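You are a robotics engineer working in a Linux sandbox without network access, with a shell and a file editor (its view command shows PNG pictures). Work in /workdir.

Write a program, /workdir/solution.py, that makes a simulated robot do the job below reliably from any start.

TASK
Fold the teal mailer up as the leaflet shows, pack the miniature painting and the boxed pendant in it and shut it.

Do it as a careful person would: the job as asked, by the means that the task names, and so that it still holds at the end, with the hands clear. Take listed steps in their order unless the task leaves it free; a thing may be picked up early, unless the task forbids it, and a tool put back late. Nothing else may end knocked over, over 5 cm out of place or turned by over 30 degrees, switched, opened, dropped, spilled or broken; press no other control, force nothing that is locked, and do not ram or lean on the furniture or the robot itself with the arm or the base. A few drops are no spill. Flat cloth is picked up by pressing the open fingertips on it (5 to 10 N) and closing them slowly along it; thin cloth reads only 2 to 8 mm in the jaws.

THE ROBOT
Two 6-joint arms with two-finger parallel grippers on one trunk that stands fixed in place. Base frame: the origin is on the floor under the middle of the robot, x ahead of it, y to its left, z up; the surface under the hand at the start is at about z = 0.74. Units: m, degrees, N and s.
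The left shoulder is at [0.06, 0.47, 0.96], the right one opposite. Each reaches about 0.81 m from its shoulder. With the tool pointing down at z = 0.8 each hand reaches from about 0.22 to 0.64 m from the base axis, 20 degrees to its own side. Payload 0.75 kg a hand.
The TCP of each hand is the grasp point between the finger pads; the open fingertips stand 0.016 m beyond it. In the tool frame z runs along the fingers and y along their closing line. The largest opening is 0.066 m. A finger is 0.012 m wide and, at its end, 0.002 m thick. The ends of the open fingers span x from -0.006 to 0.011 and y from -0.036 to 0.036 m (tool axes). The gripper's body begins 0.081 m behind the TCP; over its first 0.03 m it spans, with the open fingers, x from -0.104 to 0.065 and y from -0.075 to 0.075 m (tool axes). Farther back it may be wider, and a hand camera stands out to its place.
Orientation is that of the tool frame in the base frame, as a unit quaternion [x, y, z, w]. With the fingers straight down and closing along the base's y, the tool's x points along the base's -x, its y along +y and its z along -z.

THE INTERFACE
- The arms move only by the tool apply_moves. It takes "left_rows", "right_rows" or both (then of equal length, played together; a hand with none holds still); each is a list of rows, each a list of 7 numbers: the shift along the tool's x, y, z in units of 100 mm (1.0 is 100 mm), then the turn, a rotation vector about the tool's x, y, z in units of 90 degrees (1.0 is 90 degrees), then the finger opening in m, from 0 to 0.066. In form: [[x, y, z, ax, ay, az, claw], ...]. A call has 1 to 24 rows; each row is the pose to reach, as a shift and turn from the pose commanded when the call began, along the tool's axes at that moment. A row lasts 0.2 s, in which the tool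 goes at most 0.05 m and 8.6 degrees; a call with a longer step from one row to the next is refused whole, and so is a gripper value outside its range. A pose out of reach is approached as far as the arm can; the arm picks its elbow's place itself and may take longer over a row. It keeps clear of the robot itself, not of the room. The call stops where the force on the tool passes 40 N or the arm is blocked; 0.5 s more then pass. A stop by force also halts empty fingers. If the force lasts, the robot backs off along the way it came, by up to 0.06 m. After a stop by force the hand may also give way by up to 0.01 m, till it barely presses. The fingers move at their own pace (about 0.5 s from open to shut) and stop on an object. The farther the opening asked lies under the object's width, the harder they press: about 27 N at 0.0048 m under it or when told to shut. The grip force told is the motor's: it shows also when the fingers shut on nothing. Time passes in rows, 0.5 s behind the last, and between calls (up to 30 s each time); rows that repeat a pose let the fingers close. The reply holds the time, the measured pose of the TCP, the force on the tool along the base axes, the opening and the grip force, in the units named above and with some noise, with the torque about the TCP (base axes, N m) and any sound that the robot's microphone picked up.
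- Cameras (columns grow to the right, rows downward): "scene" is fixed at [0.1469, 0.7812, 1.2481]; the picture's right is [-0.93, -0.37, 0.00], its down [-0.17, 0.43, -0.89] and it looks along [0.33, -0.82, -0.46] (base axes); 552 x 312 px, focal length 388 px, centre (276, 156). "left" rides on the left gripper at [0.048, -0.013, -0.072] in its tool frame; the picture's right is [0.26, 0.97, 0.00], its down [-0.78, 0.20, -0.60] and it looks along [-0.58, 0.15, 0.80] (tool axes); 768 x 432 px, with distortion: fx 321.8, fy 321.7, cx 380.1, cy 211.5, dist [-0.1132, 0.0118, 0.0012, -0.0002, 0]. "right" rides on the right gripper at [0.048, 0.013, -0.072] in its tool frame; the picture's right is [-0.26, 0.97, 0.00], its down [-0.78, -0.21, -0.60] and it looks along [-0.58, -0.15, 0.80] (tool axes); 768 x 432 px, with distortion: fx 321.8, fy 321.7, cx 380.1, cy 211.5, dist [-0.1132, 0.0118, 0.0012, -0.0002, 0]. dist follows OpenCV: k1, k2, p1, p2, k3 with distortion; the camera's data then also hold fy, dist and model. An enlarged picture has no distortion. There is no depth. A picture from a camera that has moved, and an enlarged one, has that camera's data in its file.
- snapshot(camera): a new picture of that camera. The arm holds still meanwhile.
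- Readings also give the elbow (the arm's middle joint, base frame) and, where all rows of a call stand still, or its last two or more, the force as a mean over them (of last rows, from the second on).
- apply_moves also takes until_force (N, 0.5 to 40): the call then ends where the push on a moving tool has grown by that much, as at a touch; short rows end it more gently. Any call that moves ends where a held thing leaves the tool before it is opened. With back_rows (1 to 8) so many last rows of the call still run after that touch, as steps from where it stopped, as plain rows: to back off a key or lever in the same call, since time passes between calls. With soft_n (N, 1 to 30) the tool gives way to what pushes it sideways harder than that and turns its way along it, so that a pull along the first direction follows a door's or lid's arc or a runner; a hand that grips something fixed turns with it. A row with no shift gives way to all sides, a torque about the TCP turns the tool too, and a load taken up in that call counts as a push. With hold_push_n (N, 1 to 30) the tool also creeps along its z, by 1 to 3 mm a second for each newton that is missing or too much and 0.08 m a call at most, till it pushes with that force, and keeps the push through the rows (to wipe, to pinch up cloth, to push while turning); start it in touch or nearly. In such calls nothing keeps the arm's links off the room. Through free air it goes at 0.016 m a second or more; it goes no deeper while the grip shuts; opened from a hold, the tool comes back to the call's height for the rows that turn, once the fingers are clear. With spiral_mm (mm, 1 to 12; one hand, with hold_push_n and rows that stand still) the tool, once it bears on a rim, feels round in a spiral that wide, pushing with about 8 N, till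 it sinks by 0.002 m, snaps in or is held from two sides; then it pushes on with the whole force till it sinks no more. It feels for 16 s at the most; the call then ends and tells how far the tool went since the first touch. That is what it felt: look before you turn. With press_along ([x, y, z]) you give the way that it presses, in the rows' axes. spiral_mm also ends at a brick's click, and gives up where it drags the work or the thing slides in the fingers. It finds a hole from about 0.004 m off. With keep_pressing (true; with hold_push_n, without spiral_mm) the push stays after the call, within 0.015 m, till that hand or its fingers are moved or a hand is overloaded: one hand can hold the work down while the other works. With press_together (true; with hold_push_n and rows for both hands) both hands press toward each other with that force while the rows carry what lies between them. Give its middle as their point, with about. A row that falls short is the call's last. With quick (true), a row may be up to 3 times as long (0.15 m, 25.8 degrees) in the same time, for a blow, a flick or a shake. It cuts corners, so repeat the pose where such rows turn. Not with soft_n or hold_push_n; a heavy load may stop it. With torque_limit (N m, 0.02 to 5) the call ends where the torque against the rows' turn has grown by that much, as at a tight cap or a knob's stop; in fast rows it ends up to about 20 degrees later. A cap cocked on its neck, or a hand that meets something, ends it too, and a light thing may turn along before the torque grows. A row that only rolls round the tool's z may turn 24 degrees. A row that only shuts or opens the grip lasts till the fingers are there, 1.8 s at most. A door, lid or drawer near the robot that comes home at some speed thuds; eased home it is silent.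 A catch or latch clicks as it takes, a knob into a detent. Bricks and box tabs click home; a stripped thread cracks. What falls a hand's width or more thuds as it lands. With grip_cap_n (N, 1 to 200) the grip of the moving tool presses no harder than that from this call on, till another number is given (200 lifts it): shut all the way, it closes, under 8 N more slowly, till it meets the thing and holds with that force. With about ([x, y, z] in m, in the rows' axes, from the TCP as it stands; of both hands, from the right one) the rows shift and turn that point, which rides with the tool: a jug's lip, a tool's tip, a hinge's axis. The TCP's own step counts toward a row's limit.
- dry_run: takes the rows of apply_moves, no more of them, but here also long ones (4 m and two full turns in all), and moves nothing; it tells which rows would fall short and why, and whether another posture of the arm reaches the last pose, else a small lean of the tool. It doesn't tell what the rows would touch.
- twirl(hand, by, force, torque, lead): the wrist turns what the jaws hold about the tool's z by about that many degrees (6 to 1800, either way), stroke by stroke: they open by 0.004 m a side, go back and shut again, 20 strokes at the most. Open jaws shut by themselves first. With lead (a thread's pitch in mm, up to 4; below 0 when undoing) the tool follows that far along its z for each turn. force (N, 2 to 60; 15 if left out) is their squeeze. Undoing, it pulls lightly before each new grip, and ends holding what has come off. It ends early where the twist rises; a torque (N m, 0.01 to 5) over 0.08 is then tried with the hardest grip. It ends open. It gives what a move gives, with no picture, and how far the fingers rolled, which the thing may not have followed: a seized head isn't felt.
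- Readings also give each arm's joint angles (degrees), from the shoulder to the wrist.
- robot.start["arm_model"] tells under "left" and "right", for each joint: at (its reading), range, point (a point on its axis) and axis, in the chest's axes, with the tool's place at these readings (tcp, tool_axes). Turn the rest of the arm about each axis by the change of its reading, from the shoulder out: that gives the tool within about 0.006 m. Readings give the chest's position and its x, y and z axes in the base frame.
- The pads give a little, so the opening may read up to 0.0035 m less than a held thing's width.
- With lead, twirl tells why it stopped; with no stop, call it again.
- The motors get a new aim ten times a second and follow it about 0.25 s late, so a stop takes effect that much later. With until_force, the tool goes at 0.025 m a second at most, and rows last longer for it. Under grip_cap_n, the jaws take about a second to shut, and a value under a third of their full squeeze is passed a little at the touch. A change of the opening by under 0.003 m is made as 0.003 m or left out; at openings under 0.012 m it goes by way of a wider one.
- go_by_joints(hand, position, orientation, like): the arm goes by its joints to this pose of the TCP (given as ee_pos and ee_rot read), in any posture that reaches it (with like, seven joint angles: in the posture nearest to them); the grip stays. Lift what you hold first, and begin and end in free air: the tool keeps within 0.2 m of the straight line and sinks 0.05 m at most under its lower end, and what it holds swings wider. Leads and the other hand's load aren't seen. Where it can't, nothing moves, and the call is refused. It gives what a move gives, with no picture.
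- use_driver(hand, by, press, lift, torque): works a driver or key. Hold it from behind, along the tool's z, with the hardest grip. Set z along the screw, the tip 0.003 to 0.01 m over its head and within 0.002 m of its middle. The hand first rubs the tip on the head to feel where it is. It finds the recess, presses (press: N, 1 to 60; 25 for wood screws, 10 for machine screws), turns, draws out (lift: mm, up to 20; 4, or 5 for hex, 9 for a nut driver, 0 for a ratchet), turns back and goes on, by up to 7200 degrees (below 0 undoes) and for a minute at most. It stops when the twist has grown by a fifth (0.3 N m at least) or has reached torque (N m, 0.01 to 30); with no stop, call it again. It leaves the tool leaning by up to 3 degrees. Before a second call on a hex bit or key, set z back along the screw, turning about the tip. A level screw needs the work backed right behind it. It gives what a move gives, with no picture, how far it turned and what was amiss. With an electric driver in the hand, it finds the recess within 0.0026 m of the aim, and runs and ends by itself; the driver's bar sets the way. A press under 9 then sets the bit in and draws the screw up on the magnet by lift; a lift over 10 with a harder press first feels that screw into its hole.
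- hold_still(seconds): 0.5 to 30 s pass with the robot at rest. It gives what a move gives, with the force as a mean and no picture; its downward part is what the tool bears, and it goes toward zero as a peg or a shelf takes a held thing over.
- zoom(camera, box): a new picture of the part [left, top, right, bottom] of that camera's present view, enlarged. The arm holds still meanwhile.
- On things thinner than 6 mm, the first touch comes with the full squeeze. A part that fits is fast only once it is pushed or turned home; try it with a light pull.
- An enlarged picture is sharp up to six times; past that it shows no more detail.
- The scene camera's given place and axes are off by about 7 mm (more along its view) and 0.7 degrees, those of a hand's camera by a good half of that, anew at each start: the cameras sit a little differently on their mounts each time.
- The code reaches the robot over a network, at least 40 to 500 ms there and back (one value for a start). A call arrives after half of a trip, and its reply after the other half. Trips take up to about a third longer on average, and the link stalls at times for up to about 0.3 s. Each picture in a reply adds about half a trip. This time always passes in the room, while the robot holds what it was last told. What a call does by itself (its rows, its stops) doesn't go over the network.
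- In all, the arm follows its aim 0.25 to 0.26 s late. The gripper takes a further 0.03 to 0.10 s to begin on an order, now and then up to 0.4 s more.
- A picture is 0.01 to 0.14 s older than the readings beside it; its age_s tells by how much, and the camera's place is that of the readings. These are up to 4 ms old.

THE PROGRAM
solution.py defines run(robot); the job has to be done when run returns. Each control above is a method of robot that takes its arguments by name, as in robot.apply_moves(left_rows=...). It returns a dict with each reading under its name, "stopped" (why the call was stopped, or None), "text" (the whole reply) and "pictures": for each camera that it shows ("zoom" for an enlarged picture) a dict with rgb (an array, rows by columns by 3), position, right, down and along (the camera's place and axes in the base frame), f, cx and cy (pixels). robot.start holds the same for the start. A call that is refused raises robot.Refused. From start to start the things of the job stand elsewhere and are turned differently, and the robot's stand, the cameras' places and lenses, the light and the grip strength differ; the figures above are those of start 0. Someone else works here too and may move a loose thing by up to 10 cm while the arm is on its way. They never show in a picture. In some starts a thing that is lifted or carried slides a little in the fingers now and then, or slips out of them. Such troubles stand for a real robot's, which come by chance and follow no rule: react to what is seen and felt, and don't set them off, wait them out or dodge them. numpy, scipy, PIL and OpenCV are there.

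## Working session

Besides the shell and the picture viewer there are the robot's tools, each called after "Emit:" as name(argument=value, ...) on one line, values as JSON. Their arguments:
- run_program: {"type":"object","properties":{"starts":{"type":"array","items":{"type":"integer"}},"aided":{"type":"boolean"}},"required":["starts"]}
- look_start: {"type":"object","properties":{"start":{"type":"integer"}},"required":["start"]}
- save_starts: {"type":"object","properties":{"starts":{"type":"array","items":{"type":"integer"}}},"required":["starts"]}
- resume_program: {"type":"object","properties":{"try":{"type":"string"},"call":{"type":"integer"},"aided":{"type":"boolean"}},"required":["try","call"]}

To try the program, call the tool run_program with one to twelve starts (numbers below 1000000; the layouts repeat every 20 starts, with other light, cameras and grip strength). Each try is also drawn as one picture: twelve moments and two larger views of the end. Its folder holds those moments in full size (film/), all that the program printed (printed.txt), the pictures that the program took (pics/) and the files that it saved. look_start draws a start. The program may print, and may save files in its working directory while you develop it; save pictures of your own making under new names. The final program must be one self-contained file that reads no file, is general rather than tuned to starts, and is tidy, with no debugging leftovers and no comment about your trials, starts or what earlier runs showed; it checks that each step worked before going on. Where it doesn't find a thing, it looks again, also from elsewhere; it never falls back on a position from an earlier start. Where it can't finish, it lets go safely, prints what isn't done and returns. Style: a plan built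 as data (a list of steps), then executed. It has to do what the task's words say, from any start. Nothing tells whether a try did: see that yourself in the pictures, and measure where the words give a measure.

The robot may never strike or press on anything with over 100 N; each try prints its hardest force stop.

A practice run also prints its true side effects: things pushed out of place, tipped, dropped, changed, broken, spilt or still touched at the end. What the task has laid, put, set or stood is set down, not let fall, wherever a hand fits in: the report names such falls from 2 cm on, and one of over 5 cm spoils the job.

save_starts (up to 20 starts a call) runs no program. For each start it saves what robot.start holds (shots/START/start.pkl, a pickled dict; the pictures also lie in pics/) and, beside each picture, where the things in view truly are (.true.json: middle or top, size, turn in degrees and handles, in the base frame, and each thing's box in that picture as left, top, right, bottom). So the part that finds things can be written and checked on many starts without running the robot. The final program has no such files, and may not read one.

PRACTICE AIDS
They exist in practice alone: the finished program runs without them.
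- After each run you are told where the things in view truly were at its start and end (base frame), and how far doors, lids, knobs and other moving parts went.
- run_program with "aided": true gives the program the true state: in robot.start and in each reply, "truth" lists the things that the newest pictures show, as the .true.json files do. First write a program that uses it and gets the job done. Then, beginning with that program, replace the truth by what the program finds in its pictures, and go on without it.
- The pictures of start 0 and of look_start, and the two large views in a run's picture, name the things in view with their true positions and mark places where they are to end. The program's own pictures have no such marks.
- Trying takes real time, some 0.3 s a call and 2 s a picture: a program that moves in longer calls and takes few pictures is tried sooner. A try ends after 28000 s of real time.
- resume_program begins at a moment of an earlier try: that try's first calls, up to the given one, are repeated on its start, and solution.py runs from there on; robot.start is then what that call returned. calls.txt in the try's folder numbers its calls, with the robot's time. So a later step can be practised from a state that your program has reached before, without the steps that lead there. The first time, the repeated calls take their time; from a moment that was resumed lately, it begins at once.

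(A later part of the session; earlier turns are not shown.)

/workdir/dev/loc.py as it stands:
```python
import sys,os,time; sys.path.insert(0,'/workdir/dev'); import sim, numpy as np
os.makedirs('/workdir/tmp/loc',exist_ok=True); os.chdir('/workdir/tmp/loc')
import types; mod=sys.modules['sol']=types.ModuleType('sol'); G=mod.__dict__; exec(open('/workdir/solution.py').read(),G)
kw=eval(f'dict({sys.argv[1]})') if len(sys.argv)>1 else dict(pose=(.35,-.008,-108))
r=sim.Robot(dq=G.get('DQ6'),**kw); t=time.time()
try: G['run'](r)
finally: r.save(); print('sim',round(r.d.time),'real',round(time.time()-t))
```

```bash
                self.go(hand, (None,), (np.r_[hand.aim()[:2], TABLE + 0.09],), speed=0.015)
                self.fly((hand, place + 0.09 * Z))
                self.go(hand, (place + 0.02 * Z,), speed=0.015)
                self.set_down(hand, place)
            elif hand is not self.holder and hand.gap > 0.0015:
                hand.squeeze = 0.0
                self.go(hand, (None,), (None, None, min(OPEN, hand.gap + 0.03)), rest=2, grip_cap_n=200)
            back = hand.aim() - 0.07 * hand.goal[1][:, 2]
            self.go(hand, (None,), (back,), (np.r_[back[:2], max(back[2], TABLE + 0.1)],), speed=0.012)
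            self.withdraw(hand)
        self.holder = None

    def carry_out(self, step):
        """Work at a step till its test is met; tell whether it is."""
        for attempt in range(step.tries + 1):
            try:
                if set(self.hands.values()) - self.watching - {self.holder} and self.surveyed:
                    self.recover()
                if step.test[0](self, *step.test[1:]):
                    return True
                if attempt < step.tries:
                    step.action[0](self, *step.action[1:])
            except (Trouble, self.robot.Refused) as trouble:
                print(f'{step.text}: {trouble}')
        return False


Step = namedtuple('Step', 'text action test tries needed', defaults=(4, True))
CONTENTS = ('miniature painting', 'boxed pendant')


def make_plan():
    clear_away = [Step(f'move the {name} out of the way', (Job.move_aside, name), (Job.is_clear, name)) for name in CONTENTS]
    plan = [Step('find the things', (Job.survey,), (lambda job: job.surveyed,)),
            *clear_away,
            Step('lay the mailer straight', (Job.drag, 'flat'), (Job.lies_at, 'flat'), 6),
            Step('crease the front wall', (Job.crease_front_wall,), (Job.is_bent, 'front wall', 3.5)),
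            Step('fold the front wall up', (Job.fold_front_wall,), (Job.is_bent, 'front wall', 74)),
            Step('crease the back wall', (Job.crease_back_wall,), (Job.is_lifted, 'lid', 0, 197, 3)),
            Step('lift the back wall', (Job.lift_back_wall,), (Job.is_bent, 'back wall', 18)),
            Step('fold the back wall up', (Job.fold_back_wall,), (Job.is_bent, 'back wall', 72)),
            Step('draw the mailer to the middle', (Job.drag, 'home'), (Job.lies_at, 'home'), 3, False)]
    plan += [Step(f'fold the {HAND_OF[side]} {end} ear in', (Job.fold_ear, side, end), (Job.is_bent, f'{HAND_OF[side]} {end} ear', 76))
             for side in (1, -1) for end in ('back', 'front')]
    for side in (-1, 1):
        word = HAND_OF[side]
        plan += [Step('set the front wall upright', (Job.straighten_front_wall, side), (Job.is_bent, 'front wall', 80), 2, False),
                 Step('set the back wall upright', (Job.straighten_back_wall, side), (Job.is_bent, 'back wall', 79), 2, False),
                 Step(f'crease the {word} side', (Job.crease_side, side), (Job.is_lifted, f'{word} inner wall', side * 211, 0, 10)),
                 Step(f'roll the {word} side in', (Job.roll_side, side), (Job.is_locked, side), 5)]
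    plan += [Step(f'fold the {HAND_OF[side]} lid wing', (Job.fold_wing, side), (Job.is_bent, f'{HAND_OF[side]} lid wing', 84))
             for side in (1, -1)]
    plan += [Step(f'pack the {name}', (Job.pack, name), (Job.is_packed, name), 5) for name in CONTENTS]
    return plan + [Step('bend the tuck flap', (Job.bend_tuck_flap,), (Job.is_bent, 'tuck flap', 35)),
                   Step('shut the lid', (Job.shut_lid,), (Job.is_shut,))]


def run(robot):
    job, plan = Job(robot), make_plan()
    for number, step in enumerate(plan):
        if not job.carry_out(step) and step.needed:
            try:
                job.recover()
            except (Trouble, robot.Refused) as trouble:
                print(f'The hands could not be drawn clear: {trouble}')
            print('Not done:', '; '.join(later.text for later in plan[number:] if later.needed))
            return
    print('The mailer is folded, packed and shut.')
E
python3 - <<'E'
s=open('/workdir/dev/core.py').read()
s=s.replace("import re\n","import re\nfrom collections import namedtuple\n")
open('/workdir/dev/core.py','w').write(s)
s=open('/workdir/dev/job.py').read()
s=s.replace("""        n = 1 + int(max(np.linalg.norm(stops[1][0] - stops[0][0]) for stops in paths.values()) / 0.012)
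        self.play({hand: hand.path(stops[:1], 1) + [row for stop in hand.between(stops, n) for row in [stop]]
                   + [(*stops[-1][:3], -12 * Z)] for hand, stops in paths.items()})
""","""        self.play({hand: hand.path(stops[:1], 1) for hand, stops in paths.items()})
        self.play({hand: stops + [(*stops[-1][:3], -12 * Z)] for hand, stops in paths.items()})
""").replace("np.linspace(0, 1, 13)[:, None]","np.linspace(0, 1, 23)[:, None]")
open('/workdir/dev/job.py','w').write(s)
E
cat > dev/dbg.py <<'E'


# ---------------- development only ----------------
import pickle, os, time
np.set_printoptions(suppress=True, precision=1, linewidth=200)
LOCAL = __name__ == 'sol'
DQ6 = None
def short(n): return ''.join(w[0] for w in n.split())
class Spy:
    def __init__(s, robot): s.r, s.start, s.Refused, s.n, s.job = robot, robot.start, robot.Refused, 0, None
    def __getattr__(s, name):
        def call(**kw):
            r = getattr(s.r, name)(**kw); s.n += 1; s.job.after(name, r); return r
        return call
class Dev(Job):
    def __init__(s, robot):
        s.f = open('log.txt', 'w'); s.truth = {}; s.stamp = {}; s.t = robot.start['clock']; s.vlog = []; s.last = {}
        spy = Spy(robot); spy.job = s; super().__init__(spy); s.after('start', robot.start)
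    def log(s, *a): print(f'{s.robot.n:4d} {s.t:5.0f}', *a, file=s.f, flush=True)
    def after(s, name, r):
        s.t = r.get('clock', s.t)
        for t in r.get('truth', []):
            n = t['name'].replace('teal mailer ', ''); s.truth[n] = t; s.stamp[n] = s.robot.n
        extra = [x for x in r.get('text', '').split('\n') if x and not x.startswith(('left_', 'right_', 'chest', 'clock', 'stops so far', 'taken')) and 'joints allow' not in x and 'times; it has' not in x]
        if extra and name != 'start': s.log('NOTE', extra)
    def true(s, only=None):
        T = s.truth
        if 'teal mailer' not in T: return ''
        m = T['teal mailer']
        return f"[{m['centre'][0]*1000:.0f} {m['centre'][1]*1000:.0f} {m['yaw']:.0f}{' TILT %s' % m['tilt'] if m.get('tilt') else ''}] " + ' '.join(f"{short(n)}={t['now']:.0f}" for n, t in sorted(T.items()) if 'now' in t and abs(t['now']) > 1.5 and (only is None or abs(t['now'] - only.get(n, 0)) > 1.5))
    def play(s, paths, **k):
        try: super().play(paths, **k)
        finally:
            o = ''
            for h in paths:
                if h is not s.holder: B = h.box; o += f" {h.name[0]} {B.local(h.aim()).round()} e{(B.local(h.tip()) - B.local(h.aim())).round(1)} g{h.opening*1000:.0f}" + (f" f{(B.axes.T @ h.push).round()}" if h.push.any() else '')
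            s.log('  mv', o.replace('.', '', 0), s.true(s.last)); s.last = {n: t['now'] for n, t in s.truth.items() if 'now' in t}
    def keep(s, kind, thing, views, before, extra):
        s.vlog.append(dict(kind=kind, n=s.robot.n, thing=thing.name, before=before, after=thing.state.copy(), truth=dict(s.truth), views=[dict(n=v.n, side=v.side, q=v.q) for v in views if hasattr(v, 'n')], **extra))
    def hand_view(s, hand):
        v = super().hand_view(hand); v.n = s.robot.n; return v
    def scene_view(s, thing, margin):
        v = super().scene_view(thing, margin); v.n = s.robot.n; return v
    def calibrate(s, views):
        ok = super().calibrate(views); s.log('CAL', ok, [f'{a}/{b}' for a, b in (s.mailer.evidence([v]) for v in views)], [np.degrees(h.trim[:6]) for h in s.hands.values()]); return ok
    def choose_places(s):
        super().choose_places(); s.log('PLACES', s.lead, s.edge, {k: v * [1000, 1000, 57.3] for k, v in s.places.items()})
        cv2.imwrite('room.png', np.uint8(np.clip(s.room * 2500, 0, 255))[::-1, ::-1])
    def read_mailer(s, views):
        M = s.mailer; before, doubts, loose = M.state.copy(), dict(s.doubts), set(s.loose); ok = super().read_mailer(views)
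        s.keep('mailer', M, views, before, dict(doubts=doubts, loose=loose, ok=ok)); o = ''
        if 'teal mailer' in s.truth:
            m = s.truth['teal mailer']; o = f"off {(M.state[:3] - [*m['centre'][:2], np.radians(m['yaw'])]) * [1000, 1000, 57.3]}"
            for n in M.names[1:]:
                if n in s.truth and s.stamp[n] > s.robot.n - len(views) and abs(M[n] - s.truth[n]['now']) > 2.5:
                    o += f" {short(n)} {M[n]:.0f}/{s.truth[n]['now']:.0f}"
                    if abs(M[n] - s.truth[n]['now']) > 9 and 'wall top' not in n and 'inner' not in n: o += '!!'; FIX and M.bend([n], s.truth[n]['now'])
        s.log('LOOK', ok, [f'{a}/{b}' for a, b in (M.evidence([v]) for v in views)], M.state[:3] * [1000, 1000, 57.3], ' '.join(f'{short(n)}={M[n]:.0f}' for h in doubts for n in h), o); return ok
    def read_item(s, item, views, reach):
        before = item.state.copy(); ok = super().read_item(item, views, reach); t = s.truth.get(item.name)
        s.keep('item', item, views, before, dict(reach=reach, ok=ok))
        s.log('ITEM', item.name, ok, [f'{a}/{b}' for a, b in (item.evidence([v], radius=4) for v in views)], item.state * [1000, 1000, 57.3], t and (np.array(t['centre']) * 1000, t['yaw'], t.get('tilt'))); return ok
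    def save(s, k):
        name = lambda h: h and h.side
        S = dict(k=k, n=s.robot.n, hands={a: {x: y for x, y in h.__dict__.items() if x not in ('box', 'load')} for a, h in s.hands.items()}, holder=name(s.holder), watching=[h.side for h in s.watching],
                 state={t.name: (t.state, t.floor) for t in (s.mailer, *s.items.values())}, slots={i.name: v for i, v in s.slots.items()}, picture=s.overview.picture,
                 plain={x: getattr(s, x) for x in ('scene_trim', 'loose', 'doubts', 'edge', 'room', 'surveyed', 'lead', 'holding', 'places', 'clicked', 'truth', 'stamp') if hasattr(s, x)})
        pickle.dump(S, open(f'state{k}.pkl', 'wb')); pickle.dump(s.vlog, open('views.pkl', 'wb'))
    def load(s, f):
        S = pickle.load(open(f, 'rb')); s.__dict__.update(S['plain']); s.robot.n = S['n']
        for a, h in s.hands.items(): h.__dict__.update(S['hands'][a])
        s.holder, s.watching = s.hands.get(S['holder']), {s.hands[a] for a in S['watching']}; s.slots = {s.items[n]: v for n, v in S['slots'].items()}
        for t in (s.mailer, *s.items.values()): t.state[:], t.floor = S['state'][t.name]
        s.overview = View(S['picture'], s.scene_trim); return S['k']
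class Mock(Dev):
    def hand_view(s, hand): return None
    def scene_view(s, thing, margin): return None
    def read_mailer(s, views):
        m = s.truth['teal mailer']; s.mailer.state[:3] = *m['centre'][:2], np.radians(m['yaw']); s.doubts = {}
        for n in s.mailer.names[1:]: s.mailer.bend([n], s.truth[n]['now'])
        return True
    def read_item(s, item, views, reach):
        t = s.truth[item.name]; item.state[:] = *t['centre'][:2], np.radians(t['yaw']); item.floor = TABLE + .003 * (abs(s.hands[1].box.local(item.centre)[:2]) < [85, 52]).all(); return True
    def survey(s):
        s.read_mailer(0); [s.read_item(i, 0, 0) for i in s.items.values()]; s.edge = .2; x, y = np.mgrid[:175, :310] * CELL + CORNER[:, None, None]
        s.room = np.float32(np.maximum(0, eval(os.environ.get('ROOM', '.68-x')))); s.withdraw(*s.hands.values()); s.choose_places(); s.surveyed = True
        print(s.lead, {k: v * [1000, 1000, 57.3] for k, v in s.places.items()})
    def seat_side(s, hand, R):
        super().seat_side(hand, R); s.clicked.add(hand.side)
    def save(s, k): pass
def run(robot):
    global FIX
    FIX = True
    if LOCAL: robot.start['pictures'] = {'scene': dict(rgb=np.zeros((312, 552, 3)), f=388, position=[0, 0, 1], right=X, down=Y, along=Z, cx=0, cy=0)}
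    elif robot.start['clock'] > 1: robot.start.setdefault('pictures', {})['scene'] = pickle.load(open('/workdir/state.pkl', 'rb'))['picture']
    job, plan, first = (Mock if LOCAL else Dev)(robot), make_plan(), 0; t0 = time.time(); notes = []
    if robot.start['clock'] > 1 and not LOCAL: first = job.load('/workdir/state.pkl')
    def note(*a): job.log('TROUBLE', *a); notes.append(' '.join(map(str, a))[:110])
    globals()['print'], out = (lambda *a, **k: __builtins_print(*a, **k) if k or LOCAL and a[0] in (1, -1) else note(*a)), __builtins_print
    try:
        for k, step in enumerate(plan[:int(os.environ.get('TO', UPTO))]):
            if k < first or 0 < k < int(os.environ.get('FROM', 0)): continue
            count = [0]
            def act(job, *a, step=step): count[0] += 1; job.log('ACT', step.text); step.action[0](job, *a)
            ok = job.carry_out(step._replace(action=(act, *step.action[1:])))
            job.log('STEP', k + 1, step.text, ok, f'x{count[0]}', job.true()); job.save(k + 1)
            if count[0] > 1 + (k == 3) or not ok: notes.append(f'{step.text} x{count[0]} {ok}')
            if LOCAL: out(k + 1, step.text, ok, f'x{count[0]}', job.true()[:150]); robot.report(''); os.environ.get('DRAW') and robot.draw(k + 1)
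            if not ok and step.needed: job.recover(); break
    except Exception:
        import traceback; notes.append(traceback.format_exc()[-500:]); job.save(99)
    out(f'step {k + 1}, {job.t:.0f} s, real {time.time() - t0:.0f} s;', ' | '.join(notes[:8]))
import builtins
__builtins_print = builtins.print
E
cat > dev/mk.sh <<'E'
#!/bin/bash
# mk.sh [UPTO]  -> debug build ; mk.sh final -> final build
cd /workdir
if [ "$1" = final ]; then cat dev/core.py dev/see.py dev/bench.py dev/job.py > solution.py
else (cat dev/core.py dev/see.py dev/bench.py dev/job.py dev/dbg.py; echo "UPTO = ${1:-99}") > solution.py; fi
python3 -c "compile(open('solution.py').read(),'s','exec')"
E
chmod +x dev/mk.sh; dev/mk.sh; TO=10 timeout 550 python3 dev/loc.py "pose=(.35,-.008,-108),items=((.365,.304,-84),(.338,-.267,-91))"
```

```text
step 1, 0 s, real 0 s; Traceback (most recent call last):
  File "<string>", line 1611, in run
  File "<string>", line 1460, in carry_out
  File "<string>", line 1610, in act
  File "<string>", line 849, in survey
KeyError: 'scene'

sim 0 real 0
```

```bash
cd /workdir && sed -i 's/step.action\[0\](job, \*a)$/getattr(job, step.action[0].__name__)(*a)/' dev/dbg.py && dev/mk.sh && wc -l dev/{core,see,bench,job}.py; TO=10 timeout 550 python3 dev/loc.py "pose=(.35,-.008,-108),items=((.365,.304,-84),(.338,-.267,-91))"
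```

```text
  252 dev/core.py
  291 dev/see.py
  247 dev/bench.py
  716 dev/job.py
 1506 total
1 {'flat': array([355.,   0., -90.]), 'home': array([355.,   0., -90.])}
1 find the things True x1 [350 -8 -108] 
     touch [] near [] 
2 move the miniature painting out of the way True x1 [350 -8 -108] 
     touch ['l:miniature painting'] near [] 
3 move the boxed pendant out of the way True x1 [350 -8 -108] 
     touch ['r:boxed pendant'] near [] 
4 lay the mailer straight True x1 [356 -1 -92] 
     touch ['r:right outer wall', 'l:left outer wall'] near [] 
5 crease the front wall True x1 [356 -0 -92] fw=11
     touch ['r:base', 'l:table', 'l:front wall'] near [] 
6 fold the front wall up True x1 [356 -1 -92] fw=77
     touch ['r:base', 'l:front wall'] near ['left cam|right rail 19'] 
7 crease the back wall True x1 [356 -1 -92] bw=2 fw=77
     touch ['r:base', 'l:base', 'r:table', 'r:right lid wing'] near [] 
8 lift the back wall True x1 [356 -1 -92] bw=31 fw=77
     touch ['l:base', 'r:table', 'r:right lid wing'] near [] 
9 fold the back wall up False x4 [302 6 -118] bw=68 fw=77 l=6
     touch ['l:base', 'l:left outer wall', 'r:right lid wing', 'r:lid', 'r:stand'] near ['right cam|tuck flap 4', 'right cam|lid 8', 'right cam|right lid wing 9', 'left rail|left lid wing 12', 'left cam|left lid wing 14'] {'r q5': 179.91}
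step 9, 437 s, real 49 s; fold the back wall up x4 False
sim 437 real 49
```

```bash
cd /workdir && sed -n '/ACT fold the back wall/,$p' tmp/loc/log.txt | cut -c1-150 | head -48
```

```text
 118   249 ACT fold the back wall up
 119   252   mv  l [120. -10. 120.] e[1.4 2.4 2.8] g-1 [356 -1 -92] 
 120   255   mv  l [200. -44. 170.] e[0.8 0.8 0.3] g66 [356 -1 -92] 
 122   264   mv  l [160. -15. 120.] e[-0.1  0.7  1.9] g-1 [356 -1 -92] 
 123   265   mv  l [122. -12.  50.] e[-0.3 -0.5 -0.2] g-1 [356 -1 -92] 
 124   266   mv  l [122. -12.  12.] e[-0.3 -0.5 -0.3] g-1 [356 -1 -92] 
 125   267   mv  l [122. -12.   3.] e[-1.4  0.6  3. ] g-1 [357 -2 -92] 
 126   268   mv  l [122. -12.   3.] e[-1.2  0.7  2.8] g-1 f[  0.   0. -22.] [357 -2 -92] 
 128   277   mv  r [200.  60. 130.] e[-0.1  0.5  1.8] g66 [357 -2 -92] 
 129   279   mv  r [147. 184.  67.] e[ 1.   0.3 -2. ] g66 [357 -2 -92] 
 130   279   mv  r [ 97. 184.  47.] e[-2.9 -2.7 -0.3] g66 [357 -2 -92] 
 131   281   mv  r [ 97. 158.  85.] e[-0.5  0.7  4.9] g66 f[-0. -1.  0.] [357 -2 -92] bw=41 l=2
 132   282   mv  r [ 97. 132. 108.] e[2.3 3.2 5.1] g66 f[-0. -1.  0.] [357 -2 -92] bw=51 l=6
 133   283   mv  r [ 97. 100. 123.] e[3.8 4.8 4.1] g66 f[-0. -1.  0.] [355 -2 -93] bw=61 l=9
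 134   284   mv  r [ 97.  65. 131.] e[3.5 5.1 3.2] g66 f[-0. -1.  0.] [352 -2 -95] bw=73
 135   285   mv  r [ 97.  32. 130.] e[2.3 4.6 2.9] g66 f[-0. -1.  0.] [348 -2 -96] bw=85
 136   286   mv  r [ 97.   2. 122.] e[1.2 4.2 3.2] g66 f[-0. -1.  0.] [345 -2 -98] bw=96
 137   287   mv  r [ 97. -26. 106.] e[0.9 4.4 3.4] g66 f[-0. -1.  0.] [342 -2 -99] bw=109 rlw=6
 138   288   mv  r [ 97. -44.  90.] e[0.3 5.2 4.6] g66 f[-0. -1.  0.] [338 -2 -101] bw=116
 139   288   mv  r [ 97. -53.  79.] e[0.3 6.6 5.3] g66 f[-0. -1.  0.] [334 -1 -103] bw=119 rlw=9
 140   289   mv  r [ 97. -60.  68.] e[0.3 8.1 6.3] g66 f[-0. -0.  0.] [330 -0 -105] bw=122 l=11 rbe=-3
 142   298   mv  r [ 97.  83. 128.] e[1.6 2.  1. ] g66 [302 8 -119] bw=63
 143   299   mv  r [157.  83. 158.] e[2.3 2.3 1.8] g66 [302 8 -119] bw=68
 145   308   mv  r [199. -29. 170.] e[ 1.  1. -0.] g66 [302 7 -118] 
 145   308 ACT fold the back wall up
 147   318   mv  r [200.  60. 130.] e[-0.7  0.7  2.4] g66 [302 7 -118] 
 148   319   mv  r [147. 121. 134.] e[0.2 1.  0.4] g66 [302 7 -118] 
 149   320   mv  r [ 97. 121. 114.] e[-0.  -0.9 -0.6] g66 [302 7 -118] 
 150   321   mv  r [ 97.  79. 129.] e[-0.1 -3.2 -1.2] g66 f[-0. -1.  0.] [302 7 -118] bw=80 l=2
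 151   322   mv  r [ 97.  44. 132.] e[ 0.4 -2.  -0.9] g66 f[-0. -1.  0.] [301 7 -119 TILT 1] bw=92 l=4 rlw=2
 152   323   mv  r [ 97.  13. 126.] e[ 0.2 -0.1  0.2] g66 f[-0. -1.  0.] [301 7 -119] bw=104 l=6
 153   324   mv  r [ 97. -16. 113.] e[0.7 0.4 0.1] g66 f[-0. -1.  0.] [301 7 -119] bw=116 l=8 rlw=5
 154   325   mv  r [ 97. -44.  90.] e[-0.8  4.9  3.2] g66 f[-0. -1.  0.] [301 7 -119] bw=121 lbe=-3 l=24 rbe=-3 rlw=9
 155   326   mv  r [ 97. -53.  79.] e[-1.1 12.9 14.9] g65 f[-0. -1.  0.] [302 7 -119] 
 156   327   mv  r [ 97. -60.  68.] e[-1.2 19.9 27.5] g64 f[-0. -0.  0.] [302 7 -119] 
 158   336   mv  r [ 97.  83. 128.] e[0.1 1.  0.1] g66 [302 7 -119] bw=68 l=6
 159   337   mv  r [157.  83. 158.] e[ 0.5  0.1 -1.9] g66 [302 7 -119] 
 161   347   mv  r [174. 114. 170.] e[ 0.3  0.  -0.6] g66 [302 7 -118] 
 161   347 ACT fold the back wall up
 163   357   mv  r [200.  60. 130.] e[-0.5  0.1  1.2] g66 [302 6 -118] 
 164   358   mv  r [147. 120. 134.] e[ 0.2  0.8 -0.1] g66 [302 6 -118] 
 165   359   mv  r [ 97. 120. 114.] e[-0.  -1.  -0.8] g66 [302 6 -118] 
 166   360   mv  r [ 97.  78. 129.] e[-0.1 -3.5 -1.2] g66 f[-0. -1.  0.] [302 6 -118] bw=77 l=8
 167   361   mv  r [ 97.  43. 131.] e[ 0.4 -2.1 -1.3] g66 f[-0. -1.  0.] [301 7 -118 TILT 1] bw=89 l=10 rlw=2
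 168   362   mv  r [ 97.  12. 126.] e[ 0.1 -0.5  0.2] g66 f[-0. -1.  0.] [301 7 -118] bw=101 l=13
 169   363   mv  r [ 97. -17. 112.] e[ 0.6 -0.   0.1] g66 f[-0. -1.  0.] [301 7 -119] bw=113 l=16 rlw=5
 170   364   mv  r [ 97. -44.  90.] e[-0.4  4.3  3.3] g66 f[-0. -1.  0.] [301 7 -119] bw=121 lbe=-2 l=24 rbe=-2 rlw=9
 171   365   mv  r [ 97. -53.  79.] e[-0.7 12.3 15. ] g65 f[-0. -1.  0.] [301 7 -119] 
```

```bash
cd /workdir; ls; ls dev; wc -l dev/core.py dev/see.py dev/bench.py dev/job.py dev/dbg.py
```

```text
dev
pics
runs
shots
solution.py
start0
state.pkl
tmp
aid.py
bench.py
c1.py
core.py
core_046.py
dbg.py
e1.py
e10.py
e11.py
e12.py
e13.py
e14.py
e15.py
e16.py
e17.py
e18.py
e19.py
e2.py
e20.py
e21.py
e22.py
e23.py
e24.py
e3.py
e4.py
e5.py
e6.py
e7.py
e8.py
e9.py
geo.py
h6.py
job.py
lib0.py
lib1.py
lib2.py
loc.py
mk.sh
s1.py
s1b.py
s2.py
s3.py
s4.py
s4_ok046.py
see.py
sim.py
st.sh
vis.py
vt.py
  252 dev/core.py
  291 dev/see.py
  247 dev/bench.py
  716 dev/job.py
  114 dev/dbg.py
 1620 total
```

```bash
cd /workdir; cat dev/core.py
```

```text
"""Folds a roll-end mailer, packs two things in it and shuts it, with two soft arms and three cameras."""
import re
from collections import namedtuple

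import cv2
import numpy as np
from scipy.spatial.transform import Rotation as Rot

TABLE = 0.74
SIDE = {'left': -1, 'right': 1}
HAND_OF = {-1: 'left', 1: 'right'}
UPPER, FORE, WRIST, KINK = 0.30585, 0.3, 0.19973, np.radians(11.226)
TIP = np.array([0.0025, 0, 0.016])
STIFFNESS = np.array([70, 280, 350, 50, 100, 20.0])
OPEN = 0.066


class Trouble(Exception):
    """A step cannot go on as planned."""


def turn(axis, deg):
    axis = np.array(axis, float)
    return Rot.from_rotvec(axis / np.linalg.norm(axis) * np.radians(deg)).as_matrix()


def rot_z(a):
    c, s = np.cos(a), np.sin(a)
    return np.array([[c, -s, 0], [s, c, 0], [0, 0, 1.0]])


def rot_y(a):
    c, s = np.cos(a), np.sin(a)
    return np.array([[c, 0, s], [0, 1.0, 0], [-s, 0, c]])


def yawed(deg):
    return rot_z(np.radians(deg))


def heading(deg):
    return yawed(deg)[:, 0]


def cos(deg):
    return np.cos(np.radians(deg))


def sin(deg):
    return np.sin(np.radians(deg))


def shoulder(side):
    return np.array([0.06, -0.47 * side, 0.96])


def rotation(vector):
    return cv2.Rodrigues(np.array(vector, float))[0]


def chain(side, q, trim=np.zeros(12)):
    """TCP place and axes, and a point and direction for each joint's axis.

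    An arm's trim holds six joint offsets, its base's shift and turn, and its camera's shift and turn."""
    q = q + trim[:6]
    s, A = shoulder(side) + trim[6:9], rotation(trim[9:12]) @ rot_z(q[0])
    elbow = s + A @ rot_y(q[1] + KINK)[:, 2] * UPPER
    B = A @ rot_y(q[1] + q[2])
    wrist = elbow + B[:, 2] * FORE
    C = B @ rot_z(q[3])
    R = C @ rot_y(q[4]) @ rot_z(q[5])
    return (wrist + R[:, 2] * WRIST, R, np.array([s, s, elbow, wrist, wrist, wrist]),
            np.array([A[:, 2], A[:, 1], A[:, 1], B[:, 2], C[:, 1], R[:, 2]]))


def forward(side, q, trim=np.zeros(12)):
    return chain(side, q, trim)[:2]


def inverse(side, p, R, trim=np.zeros(12)):
    base = rotation(trim[9:12])
    w, R = base.T @ (p - R[:, 2] * WRIST - shoulder(side) - trim[6:9]), base.T @ R
    c = (w @ w - UPPER ** 2 - FORE ** 2) / (2 * UPPER * FORE)
    if c > 0.995:
        raise Trouble(f'the {HAND_OF[side]} hand cannot reach {p.round(3)}')
    bend = np.arccos(c)
    q0 = np.arctan2(w[1], w[0])
    q1 = np.arctan2(np.hypot(w[0], w[1]), w[2]) - np.arctan2(FORE * np.sin(bend), UPPER + FORE * c) - KINK
    M = (rot_z(q0) @ rot_y(q1 + bend + KINK)).T @ R
    return np.array([q0, q1, bend + KINK, np.arctan2(M[1, 2], M[0, 2]),
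                     np.arccos(np.clip(M[2, 2], -1, 1)), np.arctan2(M[2, 1], -M[2, 0])]) - trim[:6]


def friction_lag(q, way):
    """How far each joint trails its command, by the way (-1 to 1) it last moved."""
    load = 0.7 * np.sin(q[1] + KINK) + 0.3 * np.sin(q[1] + q[2])
    rising = np.array([.2, np.interp(load, [.4, .65, .8, .9], [.45, .3, .12, -.25]),
                       np.interp(load, [.4, .65, .85], [.4, .5, 1]), .25, .25, .3])
    falling = np.array([-.2, np.interp(load, [.37, .62, .71, .85], [-.52, -1.05, -1.4, -2]),
                        np.interp(load, [.4, .65, .8, .9], [-.5, -.35, -.15, .15]), -.25, -.3, -.3])
    return np.radians((rising + falling) / 2 + (rising - falling) / 2 * way)


class Hand:
    """One soft arm. Goals are true fingertip poses; commands allow for joint offsets, friction and load."""

    def __init__(self, side):
        self.side, self.name = side, HAND_OF[side]
        self.trim = np.zeros(18)
        self.way = np.zeros(6)
        self.finger = 0         # the fingertip that goals refer to: -1 or 1 along tool y, 0 for their middle
        self.squeeze = 0.0      # how far the asked opening lies under the expected one
        self.gap = OPEN
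        self.load = None        # the thing that it carries

    def read(self, reply):
        R = Rot.from_quat(reply[self.name + '_ee_rot']).as_matrix()
        self.q = inverse(self.side, np.array(reply[self.name + '_ee_pos']), R)
        self.opening = reply[self.name + '_finger_gap']

    def restart(self, command):
        """Take the measured pose as the goal."""
        self.goal, self.push, self.command = self.pose(), np.zeros(3), command

    def pose(self):
        return forward(self.side, self.q, self.trim)

    def joints(self, p, R):
        return inverse(self.side, p, R, self.trim)

    def lead_with(self, R, way):
        """Refer goals to the fingertip that lies this way at these axes."""
        self.finger = int(np.sign(R[:, 1] @ way))

    def lever(self, gap=None):
        return TIP + [0, self.finger * (self.gap if gap is None else gap) / 2, 0]

    def tip(self):
        p, R = self.pose()
        return p + R @ self.lever()

    def aim(self):
        p, R = self.goal
        return p + R @ self.lever()

    def jacobian(self, q):
        p, R, points, axes = chain(self.side, q)
        return np.cross(axes, p + R @ self.lever() - points)

    def missing_push(self):
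        """The further force that would bring the fingertip to its goal."""
        J = self.jacobian(self.q)
        return np.linalg.solve(J.T @ (J / STIFFNESS[:, None]), self.aim() - self.tip())

    def path(self, stops, speed=0.03, spin=6, rest=0):
        """Rows (tip, axes, gap, push) through stops given alike; None keeps a value, but drops a push."""
        last, rows = (self.aim(), self.goal[1], self.gap, self.push), []
        for stop in stops:
            p0, R0, gap0, push0 = last
            p, R, gap, push = (list(stop) + [None] * 3)[:4]
            last = p, R, gap, push = (p0 if p is None else np.array(p, float), R0 if R is None else R,
                                      gap0 if gap is None else gap, np.zeros(3) if push is None else np.array(push, float))
            twist = Rot.from_matrix(R0.T @ R).as_rotvec()
            n = max(1, int(np.ceil(max(np.linalg.norm(p - p0) / speed, np.degrees(np.linalg.norm(twist)) / spin,
                                       np.linalg.norm((push - push0) * [1, 1, .25]) / 1.3))))
            rows += [(p0 + (p - p0) * t, R0 @ rotation(twist * t), gap0 + (gap - gap0) * t,
                      push0 + (push - push0) * t) for t in np.arange(1, n + 1) / n]
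        return rows + rows[-1:] * rest

    def swing(self, p=None, R=None, gap=None):
        """Like path, through free air, turning the way that the joints allow."""
        p0 = self.aim()
        p, R, gap = p0 if p is None else p, self.goal[1] if R is None else R, self.gap if gap is None else gap
        qa, qb = self.joints(*self.goal), self.joints(p - R @ self.lever(gap), R)
        n = 1 + int(max(np.degrees(np.abs(qb - qa)[[0, 3, 4, 5]]).max() / 6, np.linalg.norm(p - p0) / 0.03))
        return self.path([(p0 + (p - p0) * t, forward(self.side, qa + (qb - qa) * t, self.trim)[1],
                           self.gap + (gap - self.gap) * t) for t in np.arange(1, n + 1) / n], 0.035, 7)

    def states(self, rows):
        out, way = [], self.way
        before = self.joints(*self.goal)
        for p, R, gap, push in rows:
            goal = (p - R @ self.lever(gap), R)
            q = self.joints(*goal)
            way, before = np.clip(way + np.degrees(q - before) / 0.15, -1, 1), q
            out.append((q + friction_lag(q, way) + self.jacobian(q) @ push / STIFFNESS, gap, way, goal, push))
        return out

    def rows(self, states):
        origin, axes = forward(self.side, self.command)
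        out = []
        for command, gap, *_ in states:
            p, R = forward(self.side, command)
            out.append([*map(float, axes.T @ (p - origin) * 10),
                        *map(float, Rot.from_matrix(axes.T @ R).as_rotvec() / (np.pi / 2)),
                        float(np.clip(gap - self.squeeze, 0, OPEN))])
        return out


class Arms:
    """Plays fingertip paths on one hand or both."""

    def __init__(self, robot):
        self.robot = robot
        self.hands = {side: Hand(side) for side in HAND_OF}
        self.clicks = 0
        self.take(robot.start)
        for hand in self.hands.values():
            hand.restart(hand.q)

    def take(self, reply):
        self.clicks += len(re.findall(r'^heard:.*click', reply.get('text', ''), re.M))
        for hand in self.hands.values():
            if hand.name + '_ee_pos' in reply:
                hand.read(reply)
        return reply

    def dwell(self, seconds):
        self.take(self.robot.hold_still(seconds=seconds))

    def play(self, paths, **options):
        n = max(map(len, paths.values()))
        states = {hand: hand.states(rows + rows[-1:] * (n - len(rows))) for hand, rows in paths.items()}
        i = stops = 0
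        while i < n:
            rows = {hand.name + '_rows': hand.rows(s[i:i + 24]) for hand, s in states.items()}
            reply = self.take(self.robot.apply_moves(**rows, **options))
            why = str(reply['stopped'] or '')
            i = min(n, i + (int(re.search(r'row (\d+)', why)[1]) if 'left the tool' in why else 24))
            for hand, s in states.items():
                hand.command, hand.gap, hand.way, hand.goal, hand.push = s[i - 1]
                if why:
                    hand.command = hand.q
                if hand.load and hand.opening < hand.load.width - 0.01:
                    why, hand.load = f'the {hand.load.name} slipped out of the fingers', None
            if why and 'left the tool' not in why or 'out of reach' in reply['text']:
                for hand in self.hands.values():
                    if hand in states or f'({hand.name} hand)' in why:
                        hand.restart(hand.q)
                raise Trouble(why or 'a pose was out of reach')
            i -= bool(why) and i == n and stops < 3
            stops += bool(why)

    def go(self, hand, *stops, speed=0.03, spin=6, rest=0, **options):
        self.play({hand: hand.path(stops, speed, spin, rest)}, **options)

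    def fly(self, *moves):
        """Each move is (hand, tip, axes, gap), through free air; what the hand trails by is then allowed for."""
        self.play({hand: hand.swing(*target) for hand, *target in moves})
        for hand, *_ in moves:
            hand.command = hand.command + 0.7 * (hand.q + friction_lag(hand.q, hand.way) - hand.command)
```

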